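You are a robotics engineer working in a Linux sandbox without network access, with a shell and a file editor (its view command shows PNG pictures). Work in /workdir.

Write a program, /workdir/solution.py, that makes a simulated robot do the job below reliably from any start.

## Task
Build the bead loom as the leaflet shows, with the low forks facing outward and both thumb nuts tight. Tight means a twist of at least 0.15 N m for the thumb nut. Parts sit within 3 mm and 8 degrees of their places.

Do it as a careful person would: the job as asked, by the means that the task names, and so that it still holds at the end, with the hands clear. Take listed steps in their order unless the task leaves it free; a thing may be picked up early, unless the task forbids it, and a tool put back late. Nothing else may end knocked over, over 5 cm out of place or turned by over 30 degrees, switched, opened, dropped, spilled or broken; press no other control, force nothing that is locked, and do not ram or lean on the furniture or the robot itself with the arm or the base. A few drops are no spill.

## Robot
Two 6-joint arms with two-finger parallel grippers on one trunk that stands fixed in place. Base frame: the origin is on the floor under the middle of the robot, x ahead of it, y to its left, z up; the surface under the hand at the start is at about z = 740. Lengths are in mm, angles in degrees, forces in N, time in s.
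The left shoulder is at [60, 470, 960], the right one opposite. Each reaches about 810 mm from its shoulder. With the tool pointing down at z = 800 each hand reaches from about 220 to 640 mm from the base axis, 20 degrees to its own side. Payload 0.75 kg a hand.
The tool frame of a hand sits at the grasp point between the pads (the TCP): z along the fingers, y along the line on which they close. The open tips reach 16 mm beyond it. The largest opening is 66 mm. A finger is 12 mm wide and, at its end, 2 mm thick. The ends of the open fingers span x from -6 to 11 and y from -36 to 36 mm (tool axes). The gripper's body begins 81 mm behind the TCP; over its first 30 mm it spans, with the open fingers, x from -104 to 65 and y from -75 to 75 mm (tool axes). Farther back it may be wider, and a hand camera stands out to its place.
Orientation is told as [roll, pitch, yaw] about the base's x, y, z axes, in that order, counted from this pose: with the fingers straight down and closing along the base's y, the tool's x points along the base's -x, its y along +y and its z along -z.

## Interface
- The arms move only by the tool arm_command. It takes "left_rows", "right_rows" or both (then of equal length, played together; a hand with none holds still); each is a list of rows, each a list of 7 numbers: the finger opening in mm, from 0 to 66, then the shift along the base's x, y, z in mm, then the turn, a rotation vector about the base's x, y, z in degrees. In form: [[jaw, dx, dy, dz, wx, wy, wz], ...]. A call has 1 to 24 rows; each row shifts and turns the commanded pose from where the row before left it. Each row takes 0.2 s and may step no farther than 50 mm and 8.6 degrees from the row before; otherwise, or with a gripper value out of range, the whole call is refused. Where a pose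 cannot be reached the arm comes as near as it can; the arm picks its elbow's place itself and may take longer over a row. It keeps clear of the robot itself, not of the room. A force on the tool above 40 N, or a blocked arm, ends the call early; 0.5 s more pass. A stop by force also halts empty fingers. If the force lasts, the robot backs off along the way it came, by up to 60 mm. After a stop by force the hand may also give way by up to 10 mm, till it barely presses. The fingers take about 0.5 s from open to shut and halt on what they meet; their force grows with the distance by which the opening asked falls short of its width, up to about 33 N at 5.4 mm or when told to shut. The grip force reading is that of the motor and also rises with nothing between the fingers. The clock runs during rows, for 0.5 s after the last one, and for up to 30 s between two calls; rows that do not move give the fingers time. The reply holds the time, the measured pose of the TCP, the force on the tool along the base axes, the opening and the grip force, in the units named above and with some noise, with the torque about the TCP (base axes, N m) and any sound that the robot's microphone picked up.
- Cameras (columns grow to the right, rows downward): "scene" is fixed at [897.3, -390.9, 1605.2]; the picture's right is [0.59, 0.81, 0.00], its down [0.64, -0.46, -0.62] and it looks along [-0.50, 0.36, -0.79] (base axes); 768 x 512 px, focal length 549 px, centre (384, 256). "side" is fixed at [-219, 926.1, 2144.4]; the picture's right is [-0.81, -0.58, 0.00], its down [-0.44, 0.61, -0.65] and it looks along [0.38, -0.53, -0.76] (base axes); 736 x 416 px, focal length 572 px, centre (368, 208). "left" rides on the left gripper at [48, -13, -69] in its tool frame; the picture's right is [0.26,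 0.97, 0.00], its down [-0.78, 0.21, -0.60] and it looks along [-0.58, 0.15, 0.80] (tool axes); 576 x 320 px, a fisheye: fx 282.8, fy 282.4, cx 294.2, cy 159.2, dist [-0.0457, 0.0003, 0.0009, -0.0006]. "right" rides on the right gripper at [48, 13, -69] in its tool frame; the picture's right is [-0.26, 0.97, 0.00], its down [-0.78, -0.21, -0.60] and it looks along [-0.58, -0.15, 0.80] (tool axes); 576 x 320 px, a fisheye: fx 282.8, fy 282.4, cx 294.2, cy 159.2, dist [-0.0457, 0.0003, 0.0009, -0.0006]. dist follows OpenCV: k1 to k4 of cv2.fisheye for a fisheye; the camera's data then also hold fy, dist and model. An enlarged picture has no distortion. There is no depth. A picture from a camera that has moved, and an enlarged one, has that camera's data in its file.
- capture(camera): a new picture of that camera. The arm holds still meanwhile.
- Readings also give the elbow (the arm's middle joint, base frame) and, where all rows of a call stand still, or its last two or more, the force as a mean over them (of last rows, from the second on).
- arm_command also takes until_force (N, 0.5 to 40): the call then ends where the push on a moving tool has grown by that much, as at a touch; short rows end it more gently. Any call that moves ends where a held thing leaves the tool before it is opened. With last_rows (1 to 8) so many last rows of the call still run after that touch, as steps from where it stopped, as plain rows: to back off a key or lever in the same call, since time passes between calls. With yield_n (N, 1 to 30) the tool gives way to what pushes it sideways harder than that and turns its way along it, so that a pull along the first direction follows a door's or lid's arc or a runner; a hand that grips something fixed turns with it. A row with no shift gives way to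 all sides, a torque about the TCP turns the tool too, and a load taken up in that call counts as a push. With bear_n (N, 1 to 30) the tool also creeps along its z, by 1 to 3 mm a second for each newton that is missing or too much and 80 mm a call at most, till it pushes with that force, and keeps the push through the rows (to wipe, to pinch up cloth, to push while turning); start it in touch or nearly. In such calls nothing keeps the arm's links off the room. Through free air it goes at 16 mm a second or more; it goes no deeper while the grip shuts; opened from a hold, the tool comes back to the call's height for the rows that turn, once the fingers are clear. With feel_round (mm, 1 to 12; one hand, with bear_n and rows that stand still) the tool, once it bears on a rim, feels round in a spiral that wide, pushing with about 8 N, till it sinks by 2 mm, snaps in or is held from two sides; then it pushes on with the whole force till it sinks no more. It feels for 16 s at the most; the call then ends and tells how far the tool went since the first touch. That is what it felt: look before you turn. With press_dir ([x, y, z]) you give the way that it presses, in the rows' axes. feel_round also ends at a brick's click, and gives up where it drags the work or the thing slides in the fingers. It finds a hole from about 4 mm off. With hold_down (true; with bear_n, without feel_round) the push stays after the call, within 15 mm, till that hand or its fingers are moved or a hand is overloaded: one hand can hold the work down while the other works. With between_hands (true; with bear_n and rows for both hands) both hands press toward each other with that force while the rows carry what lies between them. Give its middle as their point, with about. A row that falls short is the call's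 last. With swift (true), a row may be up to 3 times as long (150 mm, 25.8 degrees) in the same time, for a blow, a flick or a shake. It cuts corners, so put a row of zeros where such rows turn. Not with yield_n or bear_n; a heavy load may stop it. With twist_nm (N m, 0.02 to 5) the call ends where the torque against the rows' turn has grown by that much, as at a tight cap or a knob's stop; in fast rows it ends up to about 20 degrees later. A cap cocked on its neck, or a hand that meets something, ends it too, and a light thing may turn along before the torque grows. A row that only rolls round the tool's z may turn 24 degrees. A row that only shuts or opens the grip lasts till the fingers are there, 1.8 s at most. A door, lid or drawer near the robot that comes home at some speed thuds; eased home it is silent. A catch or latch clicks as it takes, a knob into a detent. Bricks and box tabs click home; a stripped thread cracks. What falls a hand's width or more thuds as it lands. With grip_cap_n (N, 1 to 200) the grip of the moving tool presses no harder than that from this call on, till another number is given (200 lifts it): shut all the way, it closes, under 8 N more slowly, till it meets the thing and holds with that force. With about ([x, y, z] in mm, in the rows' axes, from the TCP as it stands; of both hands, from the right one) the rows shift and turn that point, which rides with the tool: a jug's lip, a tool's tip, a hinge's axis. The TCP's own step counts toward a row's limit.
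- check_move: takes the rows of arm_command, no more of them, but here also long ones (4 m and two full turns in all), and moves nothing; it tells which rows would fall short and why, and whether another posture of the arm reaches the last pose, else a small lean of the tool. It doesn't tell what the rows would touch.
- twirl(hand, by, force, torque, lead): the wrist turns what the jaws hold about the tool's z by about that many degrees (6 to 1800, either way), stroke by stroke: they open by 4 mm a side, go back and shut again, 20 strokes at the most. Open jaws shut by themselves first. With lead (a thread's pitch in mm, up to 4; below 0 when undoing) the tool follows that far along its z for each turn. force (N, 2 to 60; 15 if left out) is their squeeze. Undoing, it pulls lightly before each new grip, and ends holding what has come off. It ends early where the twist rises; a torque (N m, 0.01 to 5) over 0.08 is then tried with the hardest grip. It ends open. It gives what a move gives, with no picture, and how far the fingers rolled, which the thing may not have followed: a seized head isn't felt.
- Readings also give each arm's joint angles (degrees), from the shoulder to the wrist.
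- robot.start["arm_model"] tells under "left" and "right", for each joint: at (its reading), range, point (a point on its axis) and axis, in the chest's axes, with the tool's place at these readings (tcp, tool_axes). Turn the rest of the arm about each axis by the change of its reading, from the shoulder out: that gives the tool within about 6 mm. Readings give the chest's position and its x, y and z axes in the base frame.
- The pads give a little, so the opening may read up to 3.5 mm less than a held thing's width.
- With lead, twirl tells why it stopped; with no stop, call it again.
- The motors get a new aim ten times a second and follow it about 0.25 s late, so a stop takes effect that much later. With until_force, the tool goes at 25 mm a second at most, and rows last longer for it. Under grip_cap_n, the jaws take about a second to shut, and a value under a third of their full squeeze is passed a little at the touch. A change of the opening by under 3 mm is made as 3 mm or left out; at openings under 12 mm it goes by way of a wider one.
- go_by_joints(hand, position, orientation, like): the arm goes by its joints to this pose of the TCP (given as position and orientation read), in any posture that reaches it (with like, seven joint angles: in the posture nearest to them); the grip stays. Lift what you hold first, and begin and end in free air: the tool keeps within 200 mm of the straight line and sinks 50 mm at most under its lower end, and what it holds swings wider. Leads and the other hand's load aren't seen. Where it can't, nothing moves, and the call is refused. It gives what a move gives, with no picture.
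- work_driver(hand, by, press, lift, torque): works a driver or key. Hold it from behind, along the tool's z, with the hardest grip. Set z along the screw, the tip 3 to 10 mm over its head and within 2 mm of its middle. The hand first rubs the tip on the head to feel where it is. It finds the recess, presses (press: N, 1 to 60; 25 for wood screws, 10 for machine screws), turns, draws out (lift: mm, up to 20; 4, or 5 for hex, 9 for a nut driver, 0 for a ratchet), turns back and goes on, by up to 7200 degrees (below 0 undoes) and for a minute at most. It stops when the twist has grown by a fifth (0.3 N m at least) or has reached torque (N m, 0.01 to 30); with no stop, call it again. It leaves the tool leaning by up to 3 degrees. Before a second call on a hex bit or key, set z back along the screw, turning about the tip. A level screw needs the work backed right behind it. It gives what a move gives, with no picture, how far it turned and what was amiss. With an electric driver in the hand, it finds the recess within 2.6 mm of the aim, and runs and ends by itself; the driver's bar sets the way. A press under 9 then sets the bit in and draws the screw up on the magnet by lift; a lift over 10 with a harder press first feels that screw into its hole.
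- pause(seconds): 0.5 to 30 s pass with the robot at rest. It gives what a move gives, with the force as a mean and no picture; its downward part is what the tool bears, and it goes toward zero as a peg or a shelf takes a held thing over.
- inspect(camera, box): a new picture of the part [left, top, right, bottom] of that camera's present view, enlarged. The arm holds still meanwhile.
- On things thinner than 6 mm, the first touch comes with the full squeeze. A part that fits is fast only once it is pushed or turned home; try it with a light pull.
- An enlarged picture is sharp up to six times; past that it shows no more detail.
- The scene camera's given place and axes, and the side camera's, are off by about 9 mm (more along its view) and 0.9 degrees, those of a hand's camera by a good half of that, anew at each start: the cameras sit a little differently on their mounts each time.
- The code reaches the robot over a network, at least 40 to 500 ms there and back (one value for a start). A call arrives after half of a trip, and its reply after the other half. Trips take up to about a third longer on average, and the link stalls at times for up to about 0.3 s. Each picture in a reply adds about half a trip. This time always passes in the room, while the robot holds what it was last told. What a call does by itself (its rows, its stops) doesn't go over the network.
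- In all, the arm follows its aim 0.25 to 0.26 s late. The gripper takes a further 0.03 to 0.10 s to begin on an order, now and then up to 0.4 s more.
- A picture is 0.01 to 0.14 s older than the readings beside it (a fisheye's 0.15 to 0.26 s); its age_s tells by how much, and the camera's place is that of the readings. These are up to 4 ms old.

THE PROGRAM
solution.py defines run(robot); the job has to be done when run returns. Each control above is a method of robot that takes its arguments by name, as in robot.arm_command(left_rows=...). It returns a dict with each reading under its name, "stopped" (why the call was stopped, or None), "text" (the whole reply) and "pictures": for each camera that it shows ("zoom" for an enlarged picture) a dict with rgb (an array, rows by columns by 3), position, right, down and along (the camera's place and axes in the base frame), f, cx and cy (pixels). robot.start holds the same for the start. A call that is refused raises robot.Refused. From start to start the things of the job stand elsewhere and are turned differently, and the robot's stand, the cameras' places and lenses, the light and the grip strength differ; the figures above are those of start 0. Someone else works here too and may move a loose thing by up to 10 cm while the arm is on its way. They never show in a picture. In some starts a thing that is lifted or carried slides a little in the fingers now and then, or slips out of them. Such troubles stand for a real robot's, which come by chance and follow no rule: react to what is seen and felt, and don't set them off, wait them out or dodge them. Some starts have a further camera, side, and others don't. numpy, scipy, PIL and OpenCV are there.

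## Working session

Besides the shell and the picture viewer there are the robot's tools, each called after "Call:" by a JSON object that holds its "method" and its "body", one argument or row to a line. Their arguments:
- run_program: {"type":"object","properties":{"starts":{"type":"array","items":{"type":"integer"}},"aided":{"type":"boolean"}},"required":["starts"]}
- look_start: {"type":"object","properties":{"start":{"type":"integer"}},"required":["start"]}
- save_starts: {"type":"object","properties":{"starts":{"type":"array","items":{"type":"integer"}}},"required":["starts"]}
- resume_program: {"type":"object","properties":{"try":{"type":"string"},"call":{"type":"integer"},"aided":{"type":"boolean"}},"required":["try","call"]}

Start 0 reads:
t: 0.0
left_position: [418.5, 305.9, 1014.2]
left_orientation: [0.6, 1.1, -0.1]
left_force: [-0.6, 0.6, -0.2]
left_moment: [-0.03, -0.03, -0.01]
left_width: 66.0
left_grip_force: 0.0
left_joint angles: [24.6, 8.0, 0.0, 88.6, -0.1, 84.6, 24.5]
left_elbow: [152.0, 428.1, 1249.0]
right_position: [346.2, -63.5, 1022.4]
right_orientation: [-1.0, 0.8, 0.4]
right_force: [0.7, 1.1, 0.8]
right_moment: [-0.05, 0.01, 0.02]
right_width: 66.0
right_grip_force: 0.1
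right_joint angles: [54.8, 30.4, 0.0, 53.2, 0.1, 97.7, 54.4]
right_elbow: [177.1, -304.0, 1189.0]
chest position: [-0.1, 0.0, 960.0]
chest axes: [[1.0, 0.0004, 0.0], [-0.0004, 1.0, 0.0], [0.0, 0.0, 1.0]]
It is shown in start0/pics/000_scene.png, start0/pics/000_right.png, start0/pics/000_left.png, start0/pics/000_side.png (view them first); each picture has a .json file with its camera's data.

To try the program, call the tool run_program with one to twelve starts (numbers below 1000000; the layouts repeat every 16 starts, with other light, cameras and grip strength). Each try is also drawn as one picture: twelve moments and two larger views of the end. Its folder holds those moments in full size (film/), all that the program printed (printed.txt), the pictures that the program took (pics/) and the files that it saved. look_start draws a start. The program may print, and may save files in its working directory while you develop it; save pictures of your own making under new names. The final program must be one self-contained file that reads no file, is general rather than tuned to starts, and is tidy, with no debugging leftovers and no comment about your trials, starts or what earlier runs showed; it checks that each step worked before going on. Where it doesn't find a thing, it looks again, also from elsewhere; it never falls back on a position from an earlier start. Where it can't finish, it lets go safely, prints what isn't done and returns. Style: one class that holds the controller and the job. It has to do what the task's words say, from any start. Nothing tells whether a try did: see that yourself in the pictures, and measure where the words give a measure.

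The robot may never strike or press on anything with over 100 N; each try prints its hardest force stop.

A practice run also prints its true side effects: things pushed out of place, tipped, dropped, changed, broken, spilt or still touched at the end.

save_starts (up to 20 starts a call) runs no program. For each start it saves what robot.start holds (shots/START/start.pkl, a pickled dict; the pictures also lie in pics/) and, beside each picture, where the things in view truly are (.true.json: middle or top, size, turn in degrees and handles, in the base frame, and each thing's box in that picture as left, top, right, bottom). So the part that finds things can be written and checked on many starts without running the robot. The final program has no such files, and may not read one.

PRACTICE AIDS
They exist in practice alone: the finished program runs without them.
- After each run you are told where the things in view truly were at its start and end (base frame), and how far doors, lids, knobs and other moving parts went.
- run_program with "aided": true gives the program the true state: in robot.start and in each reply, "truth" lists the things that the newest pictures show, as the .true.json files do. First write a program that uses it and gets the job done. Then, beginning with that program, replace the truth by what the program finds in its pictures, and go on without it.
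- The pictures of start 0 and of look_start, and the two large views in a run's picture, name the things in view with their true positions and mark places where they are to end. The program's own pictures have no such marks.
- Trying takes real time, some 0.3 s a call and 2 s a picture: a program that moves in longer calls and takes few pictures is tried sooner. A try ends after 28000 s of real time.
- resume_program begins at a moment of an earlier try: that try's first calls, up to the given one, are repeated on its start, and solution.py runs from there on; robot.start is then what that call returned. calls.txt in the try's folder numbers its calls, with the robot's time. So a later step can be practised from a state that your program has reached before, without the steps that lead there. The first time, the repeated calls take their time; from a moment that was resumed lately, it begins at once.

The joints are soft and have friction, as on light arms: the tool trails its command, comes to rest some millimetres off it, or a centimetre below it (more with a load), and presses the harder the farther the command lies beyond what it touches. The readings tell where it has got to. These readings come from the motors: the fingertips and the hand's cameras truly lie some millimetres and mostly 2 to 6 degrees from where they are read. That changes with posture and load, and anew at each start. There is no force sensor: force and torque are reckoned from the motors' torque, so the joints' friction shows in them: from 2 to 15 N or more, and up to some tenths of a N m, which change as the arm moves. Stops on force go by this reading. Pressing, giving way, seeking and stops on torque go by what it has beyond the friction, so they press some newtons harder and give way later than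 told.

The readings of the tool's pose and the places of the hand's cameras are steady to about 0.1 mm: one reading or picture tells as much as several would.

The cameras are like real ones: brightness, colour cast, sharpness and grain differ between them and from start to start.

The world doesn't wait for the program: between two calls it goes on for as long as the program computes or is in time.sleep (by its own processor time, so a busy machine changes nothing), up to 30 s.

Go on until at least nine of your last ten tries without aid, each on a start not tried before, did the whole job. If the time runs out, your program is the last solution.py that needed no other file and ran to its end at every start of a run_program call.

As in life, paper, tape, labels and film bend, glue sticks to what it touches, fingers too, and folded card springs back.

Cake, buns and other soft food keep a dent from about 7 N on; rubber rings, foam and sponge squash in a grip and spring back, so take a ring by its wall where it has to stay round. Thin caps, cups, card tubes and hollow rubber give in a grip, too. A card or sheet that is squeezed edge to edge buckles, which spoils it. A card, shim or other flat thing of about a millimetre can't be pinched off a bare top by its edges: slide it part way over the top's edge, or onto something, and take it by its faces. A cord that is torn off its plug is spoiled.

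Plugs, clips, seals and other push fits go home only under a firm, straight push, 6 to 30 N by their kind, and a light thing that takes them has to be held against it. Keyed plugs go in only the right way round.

```bash
cd /workdir; ls -laR . | head -50; cat start0/pics/*.json; nproc; free -g; python3 -c "import cv2, scipy, numpy; print(cv2.__version__, scipy.__version__, numpy.__version__)"
```

```text
.:
total 16
drwxr-xr-x  4 agent agent 4096 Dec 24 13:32 .
drwxr-xr-x 22 root  root  4096 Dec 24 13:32 ..
drwxr-xr-x  2 agent agent 4096 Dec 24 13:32 pics
drwxr-xr-x  3 agent agent 4096 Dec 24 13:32 start0

./pics:
total 8
drwxr-xr-x 2 agent agent 4096 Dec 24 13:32 .
drwxr-xr-x 4 agent agent 4096 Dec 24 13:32 ..

./start0:
total 12
drwxr-xr-x 3 agent agent 4096 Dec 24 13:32 .
drwxr-xr-x 4 agent agent 4096 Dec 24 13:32 ..
drwxr-xr-x 2 agent agent 4096 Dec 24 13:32 pics

./start0/pics:
total 1536
drwxr-xr-x 2 agent agent   4096 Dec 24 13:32 .
drwxr-xr-x 3 agent agent   4096 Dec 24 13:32 ..
-rw-r--r-- 1 agent agent    272 Jan  1  1970 000_left.json
-rw-r--r-- 1 agent agent 254987 Jan  1  1970 000_left.png
-rw-r--r-- 1 agent agent    275 Jan  1  1970 000_right.json
-rw-r--r-- 1 agent agent 252203 Jan  1  1970 000_right.png
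-rw-r--r-- 1 agent agent    196 Jan  1  1970 000_scene.json
-rw-r--r-- 1 agent agent 551421 Jan  1  1970 000_scene.png
-rw-r--r-- 1 agent agent    198 Jan  1  1970 000_side.json
-rw-r--r-- 1 agent agent 481750 Jan  1  1970 000_side.png
{"position": [372.9, 293.2, 1084.1], "right": [-0.2551, 0.9668, 0.0155], "down": [0.788, 0.1987, 0.5827], "along": [0.5603, 0.1608, -0.8126], "f": 282.8, "cx": 294.2, "cy": 159.2, "fy": 282.4, "dist": [-0.0457, 0.0003, 0.0009, -0.0006], "model": "fisheye", "age_s": 0.177}{"position": [298.7, -49.9, 1091.6], "right": [0.2481, 0.9686, -0.0199], "down": [0.7861, -0.1893, 0.5884], "along": [0.5661, -0.1616, -0.8083], "f": 282.8, "cx": 294.2, "cy": 159.2, "fy": 282.4, "dist": [-0.0457, 0.0003, 0.0009, -0.0006], "model": "fisheye", "age_s": 0.224}{"position": [897.3, -390.9, 1605.2], "right": [0.5876, 0.8091, 0.0], "down": [0.6365, -0.4622, -0.6175], "along": [-0.4996, 0.3628, -0.7866], "f": 548.7, "cx": 384.0, "cy": 256.0, "age_s": 0.094}{"position": [-219.0, 926.1, 2144.4], "right": [-0.8114, -0.5845, 0.0], "down": [-0.4423, 0.6139, -0.6538], "along": [0.3822, -0.5305, -0.7567], "f": 571.5, "cx": 368.0, "cy": 208.0, "age_s": 0.118}2
               total        used        free      shared  buff/cache   available
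Mem:               3           0           3           0           0           3
Swap:              0           0           0
4.12.0 1.16.1 2.3.5
```

View /workdir/start0/pics/000_scene.png

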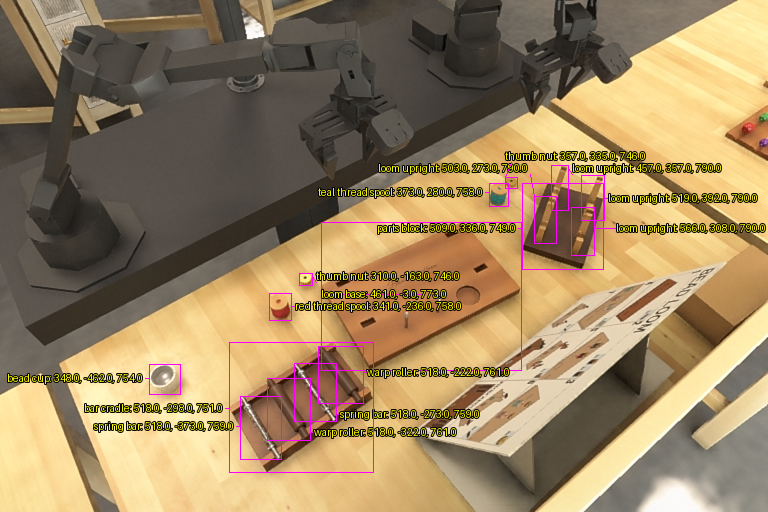

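View /workdir/start0/pics/000_right.png

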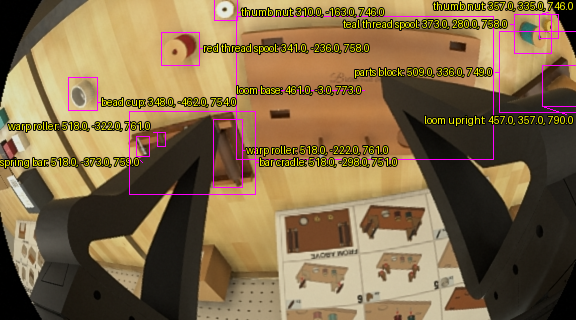

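View /workdir/start0/pics/000_left.png

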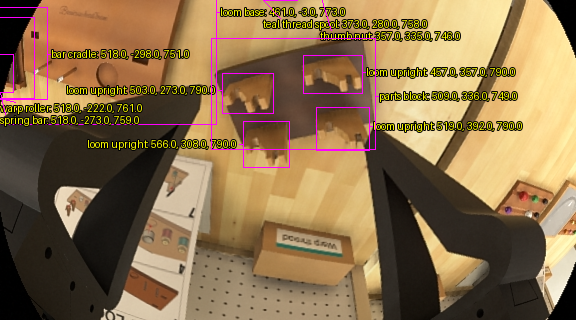

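View /workdir/start0/pics/000_side.png

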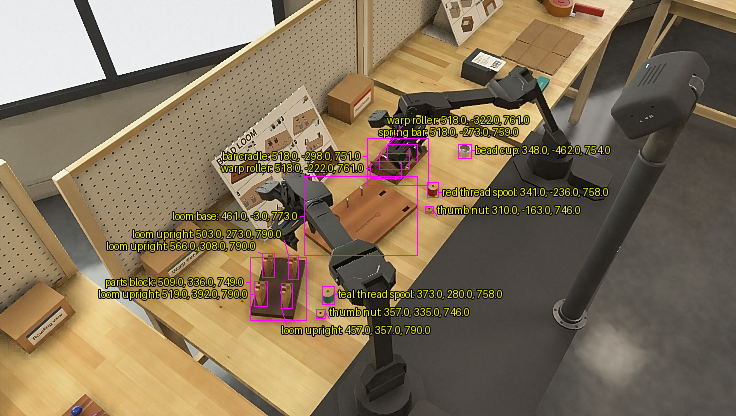

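Call:
{"method": "save_starts", "body": {
  "starts": [0,1,2,3,4,5,6,7,8,9,10,11,12,13,14,15]
}}

```text
shots/0: start.pkl, pics/000_scene.true.json, pics/000_right.true.json, pics/000_left.true.json, pics/000_side.true.json
shots/1: start.pkl, pics/000_scene.true.json, pics/000_right.true.json, pics/000_left.true.json, pics/000_side.true.json
shots/2: start.pkl, pics/000_scene.true.json, pics/000_right.true.json, pics/000_left.true.json, pics/000_side.true.json
shots/3: start.pkl, pics/000_scene.true.json, pics/000_right.true.json, pics/000_left.true.json, pics/000_side.true.json
shots/4: start.pkl, pics/000_scene.true.json, pics/000_right.true.json, pics/000_left.true.json, pics/000_side.true.json
shots/5: start.pkl, pics/000_scene.true.json, pics/000_right.true.json, pics/000_left.true.json, pics/000_side.true.json
shots/6: start.pkl, pics/000_scene.true.json, pics/000_right.true.json, pics/000_left.true.json, pics/000_side.true.json
shots/7: start.pkl, pics/000_scene.true.json, pics/000_right.true.json, pics/000_left.true.json, pics/000_side.true.json
shots/8: start.pkl, pics/000_scene.true.json, pics/000_right.true.json, pics/000_left.true.json, pics/000_side.true.json
shots/9: start.pkl, pics/000_scene.true.json, pics/000_right.true.json, pics/000_left.true.json, pics/000_side.true.json
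shots/10: start.pkl, pics/000_scene.true.json, pics/000_right.true.json, pics/000_left.true.json, pics/000_side.true.json
shots/11: start.pkl, pics/000_scene.true.json, pics/000_right.true.json, pics/000_left.true.json, pics/000_side.true.json
shots/12: start.pkl, pics/000_scene.true.json, pics/000_right.true.json, pics/000_left.true.json, pics/000_side.true.json
shots/13: start.pkl, pics/000_scene.true.json, pics/000_right.true.json, pics/000_left.true.json, pics/000_side.true.json
shots/14: start.pkl, pics/000_scene.true.json, pics/000_right.true.json, pics/000_left.true.json, pics/000_side.true.json
shots/15: start.pkl, pics/000_scene.true.json, pics/000_right.true.json, pics/000_left.true.json, pics/000_side.true.json
```

```bash
cd /workdir; ls -R shots/0; cat shots/0/pics/000_scene.true.json; echo; python3 -c "
import pickle
d=pickle.load(open('shots/0/start.pkl','rb'))
for k,v in d.items():
    if k=='pictures':
        for c,p in v.items(): print(c,{a:(b if a!='rgb' else b.shape) for a,b in p.items()})
    else: print(k,':',v)
"
```

```text
shots/0:
pics
start.pkl

shots/0/pics:
000_left.json
000_left.png
000_left.true.json
000_right.json
000_right.png
000_right.true.json
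000_scene.json
000_scene.png
000_scene.true.json
000_side.json
000_side.png
000_side.true.json
{"time_s": 0.0, "things": [{"name": "loom base", "centre": [461.0, -3.0, 773.0], "size": [320.0, 190.0, 67.0], "yaw": 83.0, "tilt": 0, "foot_top_z": [740.0, 807.0], "box": [321, 222, 521, 370]}, {"name": "loom upright", "centre": [519.0, 392.0, 790.0], "size": [56.0, 12.0, 92.0], "yaw": -61.0, "tilt": 0, "foot_top_z": [744.0, 836.0], "box": [581, 175, 604, 220]}, {"name": "loom upright", "centre": [457.0, 357.0, 790.0], "size": [56.0, 12.0, 92.0], "yaw": -61.0, "tilt": 0, "foot_top_z": [744.0, 836.0], "box": [551, 165, 568, 210]}, {"name": "loom upright", "centre": [566.0, 308.0, 790.0], "size": [56.0, 12.0, 92.0], "yaw": -61.0, "tilt": 0, "foot_top_z": [744.0, 836.0], "box": [571, 207, 594, 255]}, {"name": "loom upright", "centre": [503.0, 273.0, 790.0], "size": [56.0, 12.0, 92.0], "yaw": -61.0, "tilt": 0, "foot_top_z": [744.0, 836.0], "box": [534, 196, 556, 243]}, {"name": "warp roller", "centre": [518.0, -222.0, 761.0], "size": [22.0, 122.0, 22.0], "yaw": -90.0, "tilt": 11, "foot_top_z": [748.0, 774.0], "box": [318, 346, 363, 403]}, {"name": "spring bar", "centre": [518.0, -273.0, 759.0], "size": [13.0, 122.0, 13.0], "yaw": -90.0, "tilt": 11, "foot_top_z": [751.0, 767.0], "box": [294, 363, 336, 421]}, {"name": "warp roller", "centre": [518.0, -322.0, 761.0], "size": [22.0, 122.0, 22.0], "yaw": -90.0, "tilt": 11, "foot_top_z": [748.0, 774.0], "box": [267, 378, 310, 440]}, {"name": "spring bar", "centre": [518.0, -373.0, 759.0], "size": [13.0, 122.0, 13.0], "yaw": -90.0, "tilt": 11, "foot_top_z": [751.0, 767.0], "box": [240, 396, 281, 459]}, {"name": "teal thread spool", "centre": [373.0, 280.0, 758.0], "size": [34.0, 34.0, 36.0], "yaw": 102.0, "tilt": 0, "foot_top_z": [740.0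, 776.0], "box": [489, 183, 508, 206]}, {"name": "red thread spool", "centre": [341.0, -236.0, 758.0], "size": [34.0, 34.0, 36.0], "yaw": 41.0, "tilt": 0, "foot_top_z": [740.0, 776.0], "box": [269, 293, 291, 320]}, {"name": "bead cup", "centre": [348.0, -462.0, 754.0], "size": [43.0, 43.0, 28.0], "yaw": -54.0, "tilt": 0, "foot_top_z": [740.0, 768.0], "box": [149, 364, 180, 394]}, {"name": "thumb nut", "centre": [357.0, 335.0, 746.0], "size": [24.0, 24.0, 13.0], "yaw": 87.0, "tilt": 0, "foot_top_z": [740.0, 753.0], "box": [505, 177, 517, 188]}, {"name": "thumb nut", "centre": [310.0, -163.0, 746.0], "size": [24.0, 24.0, 13.0], "yaw": -71.0, "tilt": 0, "foot_top_z": [740.0, 753.0], "box": [299, 273, 312, 285]}, {"name": "parts block", "centre": [509.0, 336.0, 749.0], "size": [190.0, 120.0, 18.0], "yaw": -61.0, "tilt": 0, "foot_top_z": [740.0, 758.0], "box": [522, 183, 603, 269]}, {"name": "bar cradle", "centre": [518.0, -298.0, 751.0], "size": [200.0, 124.0, 22.0], "yaw": -90.0, "tilt": 0, "foot_top_z": [740.0, 762.0], "box": [229, 342, 373, 472]}]}
stopped : None
text : t: 0.0
left_position: [418.5, 305.9, 1014.2]
left_orientation: [0.6, 1.1, -0.1]
left_force: [-0.6, 0.6, -0.2]
left_moment: [-0.03, -0.03, -0.01]
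left_width: 66.0
left_grip_force: 0.0
left_joint angles: [24.6, 8.0, 0.0, 88.6, -0.1, 84.6, 24.5]
left_elbow: [152.0, 428.1, 1249.0]
right_position: [346.2, -63.5, 1022.4]
right_orientation: [-1.0, 0.8, 0.4]
right_force: [0.7, 1.1, 0.8]
right_moment: [-0.05, 0.01, 0.02]
right_width: 66.0
right_grip_force: 0.1
right_joint angles: [54.8, 30.4, 0.0, 53.2, 0.1, 97.7, 54.4]
right_elbow: [177.1, -304.0, 1189.0]
chest position: [-0.1, 0.0, 960.0]
chest axes: [[1.0, 0.0004, 0.0], [-0.0004, 1.0, 0.0], [0.0, 0.0, 1.0]]
t : 0.0
left_position : [418.5, 305.9, 1014.2]
left_orientation : [0.6, 1.1, -0.1]
left_force : [-0.6, 0.6, -0.2]
left_moment : [-0.03, -0.03, -0.01]
left_width : 66.0
left_grip_force : 0.0
left_joint angles : [24.6, 8.0, 0.0, 88.6, -0.1, 84.6, 24.5]
left_elbow : [152.0, 428.1, 1249.0]
right_position : [346.2, -63.5, 1022.4]
right_orientation : [-1.0, 0.8, 0.4]
right_force : [0.7, 1.1, 0.8]
right_moment : [-0.05, 0.01, 0.02]
right_width : 66.0
right_grip_force : 0.1
right_joint angles : [54.8, 30.4, 0.0, 53.2, 0.1, 97.7, 54.4]
right_elbow : [177.1, -304.0, 1189.0]
chest position : [-0.1, 0.0, 960.0]
chest axes : [[1.0, 0.0004, 0.0], [-0.0004, 1.0, 0.0], [0.0, 0.0, 1.0]]
scene {'position': array([ 897.3, -390.9, 1605.2]), 'right': array([0.5876, 0.8091, 0.    ]), 'down': array([ 0.6365, -0.4622, -0.6175]), 'along': array([-0.4996,  0.3628, -0.7866]), 'f': 548.7, 'cx': 384.0, 'cy': 256.0, 'age_s': 0.094, 'rgb': (512, 768, 3)}
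right {'position': array([ 298.7,  -49.9, 1091.6]), 'right': array([ 0.2481,  0.9686, -0.0199]), 'down': array([ 0.7861, -0.1893,  0.5884]), 'along': array([ 0.5661, -0.1616, -0.8083]), 'f': 282.8, 'cx': 294.2, 'cy': 159.2, 'fy': 282.4, 'dist': array([-0.0457,  0.0003,  0.0009, -0.0006]), 'model': 'fisheye', 'age_s': 0.224, 'rgb': (320, 576, 3)}
left {'position': array([ 372.9,  293.2, 1084.1]), 'right': array([-0.2551,  0.9668,  0.0155]), 'down': array([0.788 , 0.1987, 0.5827]), 'along': array([ 0.5603,  0.1608, -0.8126]), 'f': 282.8, 'cx': 294.2, 'cy': 159.2, 'fy': 282.4, 'dist': array([-0.0457,  0.0003,  0.0009, -0.0006]), 'model': 'fisheye', 'age_s': 0.177, 'rgb': (320, 576, 3)}
side {'position': array([-219. ,  926.1, 2144.4]), 'right': array([-0.8114, -0.5845,  0.    ]), 'down': array([-0.4423,  0.6139, -0.6538]), 'along': array([ 0.3822, -0.5305, -0.7567]), 'f': 571.5, 'cx': 368.0, 'cy': 208.0, 'age_s': 0.118, 'rgb': (416, 736, 3)}
arm_model : {'left': {'at': [24.62, 8.03, 0.0, 88.62, -0.06, 84.63, 24.47], 'range': [[-175.0, 175.0], [-104.0, 70.0], [0.0, 0.0], [2.0, 178.0], [-175.0, 175.0], [-105.0, 126.0], [-175.0, 175.0]], 'point': [[60.0, 470.0, -48.0], [60.0, 470.0, 0.0], [60.0, 470.0, 0.0], [151.7, 428.0, 288.7], [332.3, 345.2, 265.6], [422.6, 303.9, 254.0], [420.5, 304.9, 149.3]], 'axis': [[0.0, 0.0, -1.0], [0.4165, 0.9091, 0.0], [0.0, 0.0, 0.0], [0.4165, 0.9091, 0.0], [-0.903, 0.4137, 0.1158], [0.4167, 0.9091, 0.001], [0.0199, -0.0102, 0.9997]], 'slides': [False, False, False, False, False, False, False], 'tcp': [418.7, 305.9, 54.3], 'tool_axes': [[-0.9998, 0.0017, 0.0191], [0.0019, 0.9999, 0.0102], [-0.0191, 0.0102, -0.9998]]}, 'right': {'at': [54.82, 30.41, 0.0, 53.17, 0.09, 97.68, 54.38], 'range': [[-175.0, 175.0], [-104.0, 70.0], [0.0, 0.0], [2.0, 178.0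], [-175.0, 175.0], [-105.0, 126.0], [-175.0, 175.0]], 'point': [[60.0, -470.0, -48.1], [60.0, -470.0, 0.0], [60.0, -470.0, 0.0], [177.1, -303.9, 228.6], [291.6, -141.5, 251.0], [348.8, -60.3, 262.1], [347.4, -62.0, 157.4]], 'axis': [[0.0, 0.0, 1.0], [-0.8173, 0.5762, 0.0], [0.0, 0.0, 0.0], [-0.8173, 0.5762, 0.0], [0.5725, 0.8122, 0.1118], [-0.8174, 0.576, 0.0016], [-0.0139, -0.0171, -0.9998]], 'slides': [False, False, False, False, False, False, False], 'tcp': [346.1, -63.7, 62.4], 'tool_axes': [[-0.9999, -0.0069, 0.0133], [-0.0072, 0.9998, -0.017], [-0.0131, -0.0171, -0.9998]]}}
```

View /workdir/shots/0/pics/000_scene.png

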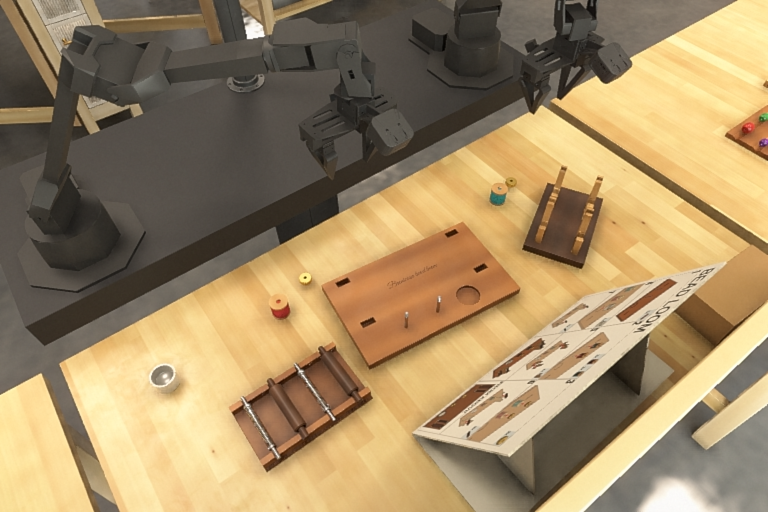

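```bash
cd /workdir; mkdir -p v; cat > mont.py <<'E'
import sys, cv2, numpy as np
def mont(ims, cols, w=None):
    if w: ims=[cv2.resize(i,(w,int(i.shape[0]*w/i.shape[1])),interpolation=cv2.INTER_AREA if w<i.shape[1] else cv2.INTER_CUBIC) for i in ims]
    h=max(i.shape[0] for i in ims); ww=max(i.shape[1] for i in ims)
    rows=(len(ims)+cols-1)//cols
    out=np.zeros((rows*h,cols*ww,3),np.uint8)
    for k,i in enumerate(ims):
        out[(k//cols)*h:(k//cols)*h+i.shape[0],(k%cols)*ww:(k%cols)*ww+i.shape[1]]=i
    return out
if __name__=='__main__':
    out,cols,w=sys.argv[1],int(sys.argv[2]),int(sys.argv[3])
    ims=[]
    for f in sys.argv[4:]:
        im=cv2.imread(f)
        ims.append(im)
    cv2.imwrite(out,mont(ims,cols,w or None))
E
python3 mont.py v/a.png 3 600 shots/{1,2,3,4,5,6,7,8,9}/pics/000_scene.png
python3 mont.py v/b.png 3 600 shots/{10,11,12,13,14,15}/pics/000_scene.png
python3 - <<'E'
import json,pickle
for s in range(16):
    t=json.load(open(f'/workdir/shots/{s}/pics/000_scene.true.json'))['things']
    d=pickle.load(open(f'/workdir/shots/{s}/start.pkl','rb'))
    print(s, d['left_position'],d['right_position'],d['chest position'], list(d['pictures']), d['pictures']['scene']['position'],d['pictures']['scene']['f'])
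    print('   ', '; '.join(f"{x['name'].split()[-1] if 'spool' not in x['name'] else x['name'].split()[0]} {int(x['centre'][0])},{int(x['centre'][1])},{int(x['centre'][2])} y{int(x['yaw'])}" for x in t))
E
```

```text
0 [418.5, 305.9, 1014.2] [346.2, -63.5, 1022.4] [-0.1, 0.0, 960.0] ['scene', 'right', 'left', 'side'] [ 897.3 -390.9 1605.2] 548.7
    base 461,-3,773 y83; upright 519,392,790 y-61; upright 457,357,790 y-61; upright 566,308,790 y-61; upright 503,273,790 y-61; roller 518,-222,761 y-90; bar 518,-273,759 y-90; roller 518,-322,761 y-90; bar 518,-373,759 y-90; teal 373,280,758 y102; red 341,-236,758 y41; cup 348,-462,754 y-54; nut 357,335,746 y87; nut 310,-163,746 y-71; block 509,336,749 y-61; cradle 518,-298,751 y-90
1 [392.0, 364.5, 1085.2] [285.1, -44.0, 1050.9] [-0.0, -0.0, 959.7] ['scene', 'right', 'left', 'side'] [-196.5 1210.9 1942.9] 703.4
    base 465,56,773 y71; upright 485,403,790 y-113; upright 419,431,790 y-113; upright 448,314,790 y-113; upright 381,342,790 y-113; roller 511,-214,761 y-86; bar 514,-265,759 y-86; roller 517,-314,761 y-86; bar 521,-364,759 y-86; teal 276,166,758 y-124; red 307,-426,758 y-23; cup 365,-366,754 y90; nut 300,396,746 y-93; nut 303,-209,746 y19; block 435,376,749 y-113
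2 [327.1, 716.4, 1064.2] [315.7, -158.4, 1034.1] [-0.1, -0.2, 960.2] ['scene', 'right', 'left', 'side'] [   59.1 -1087.5  1627.9] 703.4
    base 483,-105,773 y44; upright 528,244,790 y-83; upright 457,236,790 y-83; upright 540,149,790 y-83; upright 468,140,790 y-83; roller 573,-349,761 y-90; bar 573,-400,759 y-90; roller 573,-449,761 y-90; bar 573,-500,759 y-90; teal 667,148,758 y-88; red 424,-327,758 y-112; cup 420,-487,754 y89; nut 616,293,746 y67; nut 436,-382,746 y129
3 [312.8, 164.8, 1041.7] [340.6, -89.5, 1014.9] [-0.1, -0.3, 960.1] ['scene', 'right', 'left', 'side'] [-109.2 -607.7 1909.1] 703.4
    base 378,-14,773 y94; upright 585,336,790 y-64; upright 521,304,790 y-64; upright 628,250,790 y-64; upright 563,218,790 y-64; roller 495,-248,761 y-82; bar 502,-298,759 y-82; roller 509,-347,761 y-82; bar 516,-397,759 y-82; teal 302,219,758 y23; red 591,-141,758 y-12; cup 325,-372,754 y-147; nut 396,224,746 y-76; nut 383,-302,746 y106; cradle 506,-323,751 y-82; block 572,280,749 y-64
4 [381.7, 275.9, 1053.1] [337.9, -101.6, 1038.1] [-0.2, -0.1, 960.1] ['scene', 'right', 'left', 'side'] [ 357.1  498.6 1645.2] 497.1
    base 479,24,773 y-92; upright 636,372,790 y-72; upright 567,350,790 y-72; upright 666,281,790 y-72; upright 597,259,790 y-72; roller 589,-222,761 y-62; bar 612,-266,759 y-62; roller 635,-310,761 y-62; bar 658,-355,759 y-62; teal 624,138,758 y-174; red 464,-243,758 y161; cup 452,-487,754 y-180; nut 426,374,746 y-79; nut 403,-189,746 y91; block 615,319,749 y-72; cradle 624,-289,751 y-62
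5 [332.5, 120.8, 1006.1] [270.8, -100.0, 1053.8] [0.0, -0.1, 960.1] ['scene', 'right', 'left', 'side'] [1071.4  193.  1493.3] 632.2
    base 514,-53,773 y-104; upright 647,315,790 y-92; upright 576,318,790 y-92; upright 643,219,790 y-92; upright 571,223,790 y-92; roller 564,-296,761 y-96; bar 558,-346,759 y-96; roller 553,-396,761 y-96; bar 547,-446,759 y-96; teal 307,24,758 y90; red 305,-122,758 y-143; cup 373,-320,754 y-97; nut 295,299,746 y-31; nut 303,-343,746 y24; block 610,273,749 y-92
6 [404.7, 250.5, 990.5] [344.0, -72.6, 980.4] [0.0, -0.1, 959.8] ['scene', 'right', 'left', 'side'] [  19.4 -700.8 1955.8] 674.1
    base 469,-35,773 y18; upright 634,320,790 y-83; upright 563,311,790 y-83; upright 647,225,790 y-83; upright 575,216,790 y-83; roller 519,-255,761 y-86; bar 523,-305,759 y-86; roller 526,-355,761 y-86; bar 529,-405,759 y-86; teal 317,198,758 y-17; red 315,-235,758 y-3; cup 400,-279,754 y169; nut 381,278,746 y122; nut 393,-462,746 y55; block 604,272,749 y-83; cradle 524,-331,751 y-86
7 [350.9, 227.0, 1043.2] [335.2, -108.8, 1008.9] [-0.1, -0.1, 960.0] ['scene', 'right', 'left', 'side'] [ 353.6 -835.9 1415.9] 506.4
    base 561,-33,773 y-98; upright 594,305,790 y-83; upright 522,296,790 y-83; upright 605,209,790 y-83; upright 534,201,790 y-83; roller 585,-282,761 y-77; bar 597,-330,759 y-77; roller 608,-379,761 y-77; bar 620,-428,759 y-77; teal 674,333,758 y118; red 395,-80,758 y54; cup 346,-368,754 y-105; nut 348,177,746 y60; nut 565,-515,746 y177; block 563,257,749 y-83
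8 [434.7, 266.1, 983.0] [279.4, -71.2, 1068.1] [0.1, -0.1, 959.8] ['scene', 'right', 'left', 'side'] [ 330.3 -827.7 1797.4] 669.5
    base 559,45,773 y96; upright 575,408,790 y-94; upright 504,413,790 y-94; upright 568,312,790 y-94; upright 497,317,790 y-94; roller 555,-183,761 y-86; bar 559,-233,759 y-86; roller 562,-283,761 y-86; bar 566,-333,759 y-86; teal 679,341,758 y28; red 456,-377,758 y4; cup 383,-206,754 y135; nut 401,121,746 y99; nut 383,-45,746 y46; block 536,367,749 y-94
9 [344.8, 236.6, 1075.6] [285.1, -40.3, 1038.9] [-0.1, -0.0, 960.0] ['scene', 'right', 'left', 'side'] [ 996.3  -31.5 1564.4] 676.1
    base 401,-8,773 y-92; upright 493,377,790 y-91; upright 421,378,790 y-91; upright 491,281,790 y-91; upright 419,282,790 y-91; roller 489,-250,761 y-108; bar 473,-298,759 y-108; roller 458,-345,761 y-108; bar 442,-393,759 y-108; teal 301,212,758 y159; red 556,-170,758 y-88; cup 274,-282,754 y-170; nut 293,323,746 y46; nut 266,-465,746 y-118; block 456,333,749 y-91; cradle 465,-322,751 y-108
10 [418.9, 421.4, 1026.8] [351.2, -9.4, 976.2] [0.2, 0.0, 959.9] ['scene', 'right', 'left', 'side'] [-329.  1030.8 2035.7] 703.4
    base 472,45,773 y79; upright 602,377,790 y-107; upright 533,399,790 y-107; upright 574,286,790 y-107; upright 505,307,790 y-107; roller 513,-189,761 y-109; bar 496,-236,759 y-109; roller 480,-283,761 y-109; bar 464,-331,759 y-109; teal 428,432,758 y148; red 652,-131,758 y-63; cup 315,-306,754 y-94; nut 397,342,746 y60; nut 303,-15,746 y117; block 555,346,749 y-107; cradle 488,-260,751 y-109
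11 [284.2, 755.0, 1024.0] [282.9, -54.2, 1043.0] [0.0, 0.0, 960.1] ['scene', 'right', 'left', 'side'] [ -10.8 -540.8 2067.4] 703.4
    base 462,-21,773 y-17; upright 592,314,790 y-106; upright 523,334,790 y-106; upright 565,222,790 y-106; upright 496,242,790 y-106; roller 588,-230,761 y-112; bar 569,-277,759 y-112; roller 550,-323,761 y-112; bar 531,-369,759 y-112; teal 369,188,758 y-11; red 382,-419,758 y14; cup 310,-329,754 y4; nut 325,336,746 y-79; nut 408,-318,746 y-79
12 [372.1, 189.2, 985.0] [266.5, -111.4, 1062.6] [0.0, 0.2, 960.1] ['scene', 'right', 'left', 'side'] [ 112.5 -649.9 1468.5] 536.4
    base 459,-39,773 y174; upright 603,361,790 y-114; upright 538,390,790 y-114; upright 564,273,790 y-114; upright 499,303,790 y-114; roller 566,-220,761 y-102; bar 555,-269,759 y-102; roller 545,-318,761 y-102; bar 534,-367,759 y-102; teal 356,212,758 y141; red 385,-224,758 y121; cup 326,-347,754 y159; nut 619,192,746 y-68; nut 365,-278,746 y-73; block 553,335,749 y-114
13 [316.4, 157.4, 1035.5] [280.0, -69.5, 1049.9] [0.0, 0.1, 960.1] ['scene', 'right', 'left', 'side'] [  79.4 -908.6 1755.5] 703.4
    base 476,48,773 y-92; upright 607,398,790 y-81; upright 536,386,790 y-81; upright 622,303,790 y-81; upright 551,291,790 y-81; roller 513,-227,761 y-124; bar 485,-268,759 y-124; roller 457,-309,761 y-124; bar 429,-351,759 y-124; teal 336,-46,758 y-65; red 637,-65,758 y32; cup 697,-306,754 y-109; nut 310,85,746 y155; nut 648,-178,746 y0; cradle 470,-289,751 y-124; block 578,348,749 y-81
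14 [428.8, 325.5, 1000.6] [280.3, -69.3, 1081.3] [0.1, 0.0, 960.0] ['scene', 'right', 'left', 'side'] [ 840.  -543.9 1530.6] 496.7
    base 541,-8,773 y-92; upright 651,354,790 y-106; upright 582,374,790 y-106; upright 625,262,790 y-106; upright 556,282,790 y-106; roller 580,-260,761 y-114; bar 559,-306,759 y-114; roller 538,-351,761 y-114; bar 518,-397,759 y-114; teal 373,257,758 y74; red 407,-281,758 y-54; cup 692,-172,754 y74; nut 467,387,746 y16; nut 391,-82,746 y-91; block 605,322,749 y-106
15 [393.3, 382.6, 1010.8] [350.4, -16.4, 952.4] [-0.1, 0.0, 960.0] ['scene', 'right', 'left', 'side'] [ 729.4 -619.4 1383.3] 521.8
    base 438,86,773 y-13; upright 583,374,790 y-106; upright 514,393,790 y-106; upright 557,281,790 y-106; upright 488,301,790 y-106; roller 480,-174,761 y-90; bar 480,-224,759 y-90; roller 480,-274,761 y-90; bar 480,-324,759 y-90; teal 273,360,758 y-152; red 326,-333,758 y48; cup 599,-98,754 y104; nut 417,501,746 y-33; nut 328,-180,746 y35; block 536,341,749 y-106; cradle 480,-250,751 y-90
```

View /workdir/v/a.png

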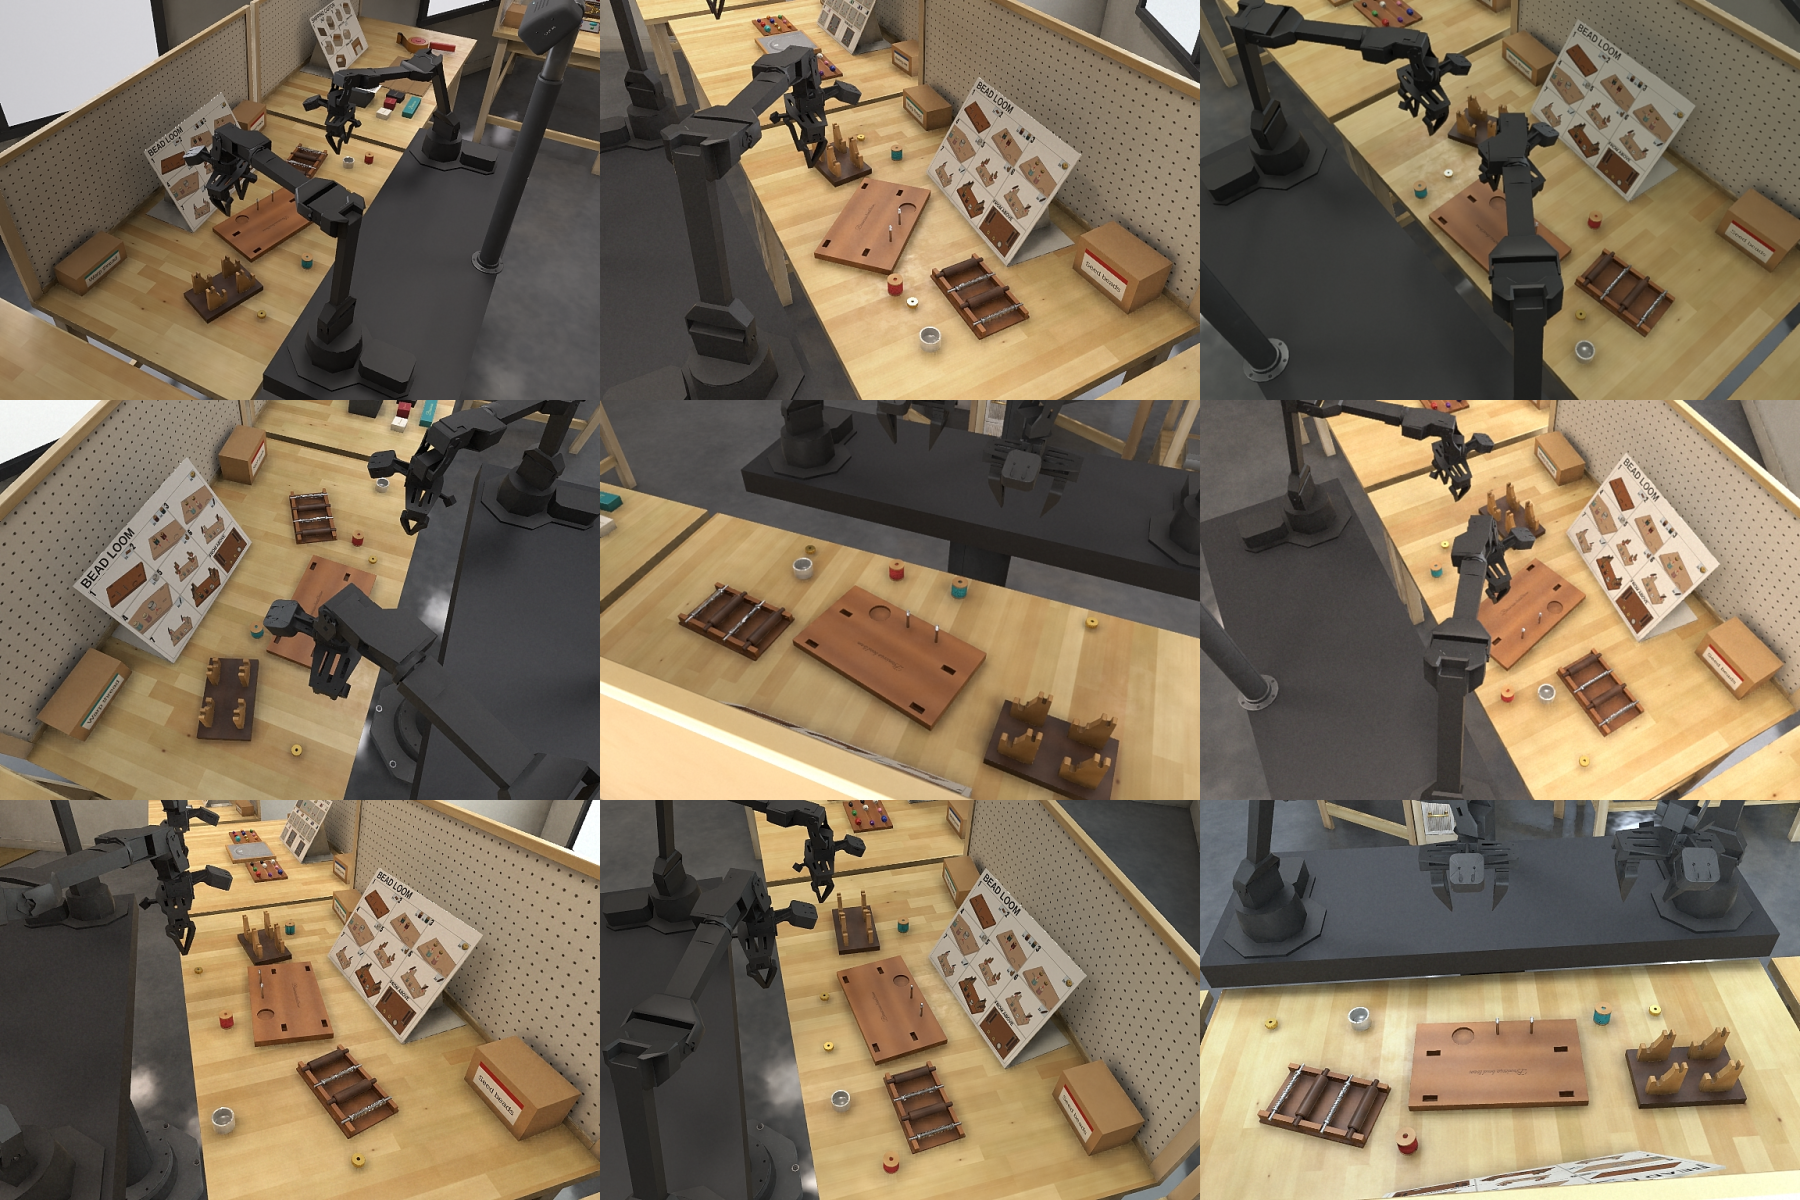

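```bash
cd /workdir; cat > solution.py <<'E'
import numpy as np
def run(robot):
    r=robot.inspect(camera='scene', box=[420,90,680,345])
    print({k:(v if k!='rgb' else v.shape) for k,v in r['pictures']['zoom'].items()})
    print(r['text'])
    for box in ([450,110,578,200],[520,130,648,220],[420,170,548,260],[490,190,618,280],[450,250,578,340],[540,190,668,280],[290,160,400,240],[270,220,430,350],[410,320,560,440],[350,340,450,460]):
        r=robot.inspect(camera='scene', box=box)
        print({k:(v if k!='rgb' else v.shape) for k,v in r['pictures']['zoom'].items()})
    print([a for a in dir(robot) if not a.startswith('_')])
E
```

```text
(no output)
```

Call:
{"method": "run_program", "body": {
  "starts": [2]
}}

```text
start 2: the program ran to its end; ended at 5 s after 11 calls; force stops 0; side effects: none; picture: runs/002_start2/film.png
truly, at the start (base frame, mm): loom base middle [483.0, -105.0, 773.0], turned 44.0 degrees; loom upright middle [528.0, 244.0, 790.0], turned -83.0 degrees; loom upright middle [457.0, 236.0, 790.0], turned -83.0 degrees; loom upright middle [540.0, 149.0, 790.0], turned -83.0 degrees; loom upright middle [468.0, 140.0, 790.0], turned -83.0 degrees; warp roller middle [573.0, -349.0, 761.0], turned -90.0 degrees; spring bar middle [573.0, -400.0, 759.0], turned -90.0 degrees; warp roller middle [573.0, -449.0, 761.0], turned -90.0 degrees; spring bar middle [573.0, -500.0, 759.0], turned -90.0 degrees; teal thread spool middle [667.0, 148.0, 758.0], turned -88.0 degrees; red thread spool middle [424.0, -327.0, 758.0], turned -112.0 degrees; bead cup middle [420.0, -487.0, 754.0], turned 89.0 degrees; thumb nut middle [616.0, 293.0, 746.0], turned 67.0 degrees; thumb nut middle [436.0, -382.0, 746.0], turned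 129.0 degrees
truly, at the end (base frame, mm): loom base middle [483.0, -105.0, 773.0], turned 44.0 degrees; loom upright middle [528.0, 244.0, 790.0], turned -83.0 degrees; loom upright middle [457.0, 236.0, 790.0], turned -83.0 degrees; loom upright middle [540.0, 149.0, 790.0], turned -83.0 degrees; loom upright middle [468.0, 140.0, 790.0], turned -83.0 degrees; warp roller middle [573.0, -349.0, 761.0], turned -90.0 degrees; spring bar middle [573.0, -400.0, 759.0], turned -90.0 degrees; warp roller middle [573.0, -449.0, 761.0], turned -90.0 degrees; spring bar middle [573.0, -500.0, 759.0], turned -90.0 degrees; teal thread spool middle [667.0, 148.0, 758.0], turned -88.0 degrees; red thread spool middle [424.0, -327.0, 758.0], turned -112.0 degrees; bead cup middle [420.0, -487.0, 754.0], turned 89.0 degrees; thumb nut middle [616.0, 293.0, 746.0], turned 67.0 degrees; thumb nut middle [436.0, -382.0, 746.0], turned 129.0 degrees
0.7943]), 'along': array([ 0.3591,  0.7085, -0.6076]), 'f': 4001.3, 'cx': -355.6, 'cy': 830.6, 'age_s': 0.112, 'rgb': (512, 768, 3)}
{'position': array([   59.1, -1087.5,  1627.9]), 'right': array([ 0.892 , -0.4521,  0.    ]), 'down': array([-0.2747, -0.542 , -0.7943]), 'along': array([ 0.3591,  0.7085, -0.6076]), 'f': 4001.3, 'cx': -753.8, 'cy': 716.8, 'age_s': 0.115, 'rgb': (512, 768, 3)}
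{'position': array([   59.1, -1087.5,  1627.9]), 'right': array([ 0.892 , -0.4521,  0.    ]), 'down': array([-0.2747, -0.542 , -0.7943]), 'along': array([ 0.3591,  0.7085, -0.6076]), 'f': 4001.3, 'cx': -184.9, 'cy': 489.2, 'age_s': 0.134, 'rgb': (512, 768, 3)}
{'position': array([   59.1, -1087.5,  1627.9]), 'right': array([ 0.892 , -0.4521,  0.    ]), 'down': array([-0.2747, -0.542 , -0.7943]), 'along': array([ 0.3591,  0.7085, -0.6076]), 'f': 4001.3, 'cx': -583.1, 'cy': 375.5, 'age_s': 0.106, 'rgb': (512, 768, 3)}
{'position': array([   59.1, -1087.5,  1627.9]), 'right': array([ 0.892 , -0.4521,  0.    ]), 'down': array([-0.2747, -0.542 , -0.7943]), 'along': array([ 0.3591,  0.7085, -0.6076]), 'f': 4001.3, 'cx': -355.6, 'cy': 34.1, 'age_s': 0.132, 'rgb': (512, 768, 3)}
{'position': array([   59.1, -1087.5,  1627.9]), 'right': array([ 0.892 , -0.4521,  0.    ]), 'down': array([-0.2747, -0.542 , -0.7943]), 'along': array([ 0.3591,  0.7085, -0.6076]), 'f': 4001.3, 'cx': -867.6, 'cy': 375.5, 'age_s': 0.138, 'rgb': (512, 768, 3)}
{'position': array([   59.1, -1087.5,  1627.9]), 'right': array([ 0.892 , -0.4521,  0.    ]), 'down': array([-0.2747, -0.542 , -0.7943]), 'along': array([ 0.3591,  0.7085, -0.6076]), 'f': 4501.5, 'cx': 633.6, 'cy': 614.4, 'age_s': 0.127, 'rgb': (512, 768, 3)}
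{'position': array([   59.1, -1087.5,  1627.9]), 'right': array([ 0.892 , -0.4521,  0.    ]), 'down': array([-0.2747, -0.542 , -0.7943]), 'along': array([ 0.3591,  0.7085, -0.6076]), 'f': 2770.1, 'cx': 517.9, 'cy': 141.8, 'age_s': 0.113, 'rgb': (512, 768, 3)}
{'position': array([   59.1, -1087.5,  1627.9]), 'right': array([ 0.892 , -0.4521,  0.    ]), 'down': array([-0.2747, -0.542 , -0.7943]), 'along': array([ 0.3591,  0.7085, -0.6076]), 'f': 3001.0, 'cx': -46.9, 'cy': -273.1, 'age_s': 0.118, 'rgb': (512, 768, 3)}
{'position': array([   59.1, -1087.5,  1627.9]), 'right': array([ 0.892 , -0.4521,  0.    ]), 'down': array([-0.2747, -0.542 , -0.7943]), 'along': array([ 0.3591,  0.7085, -0.6076]), 'f': 3001.0, 'cx': 315.7, 'cy': -358.4, 'age_s': 0.107, 'rgb': (512, 768, 3)}
['Refused', 'start']
```

```bash
cd /workdir; ls runs/002_start2 runs/002_start2/pics; cat runs/002_start2/calls.txt; cd runs/002_start2/pics; python3 /workdir/mont.py /workdir/v/a.png 2 0 002_zoom.png 003_zoom.png 004_zoom.png 005_zoom.png 006_zoom.png 007_zoom.png;  python3 /workdir/mont.py /workdir/v/b.png 2 0 008_zoom.png 009_zoom.png 010_zoom.png 011_zoom.png
```

```text
runs/002_start2:
calls.txt
film
film.png
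pics
printed.txt
solution.py

runs/002_start2/pics:
000_left.json
000_left.png
000_right.json
000_right.png
000_scene.json
000_scene.png
000_side.json
000_side.png
001_zoom.json
001_zoom.png
002_zoom.json
002_zoom.png
003_zoom.json
003_zoom.png
004_zoom.json
004_zoom.png
005_zoom.json
005_zoom.png
006_zoom.json
006_zoom.png
007_zoom.json
007_zoom.png
008_zoom.json
008_zoom.png
009_zoom.json
009_zoom.png
010_zoom.json
010_zoom.png
011_zoom.json
011_zoom.png
1 0.2 s inspect
2 0.7 s inspect
3 1.1 s inspect
4 1.5 s inspect
5 2.0 s inspect
6 2.4 s inspect
7 2.9 s inspect
8 3.4 s inspect
9 4.0 s inspect
10 4.4 s inspect
11 4.9 s inspect
```

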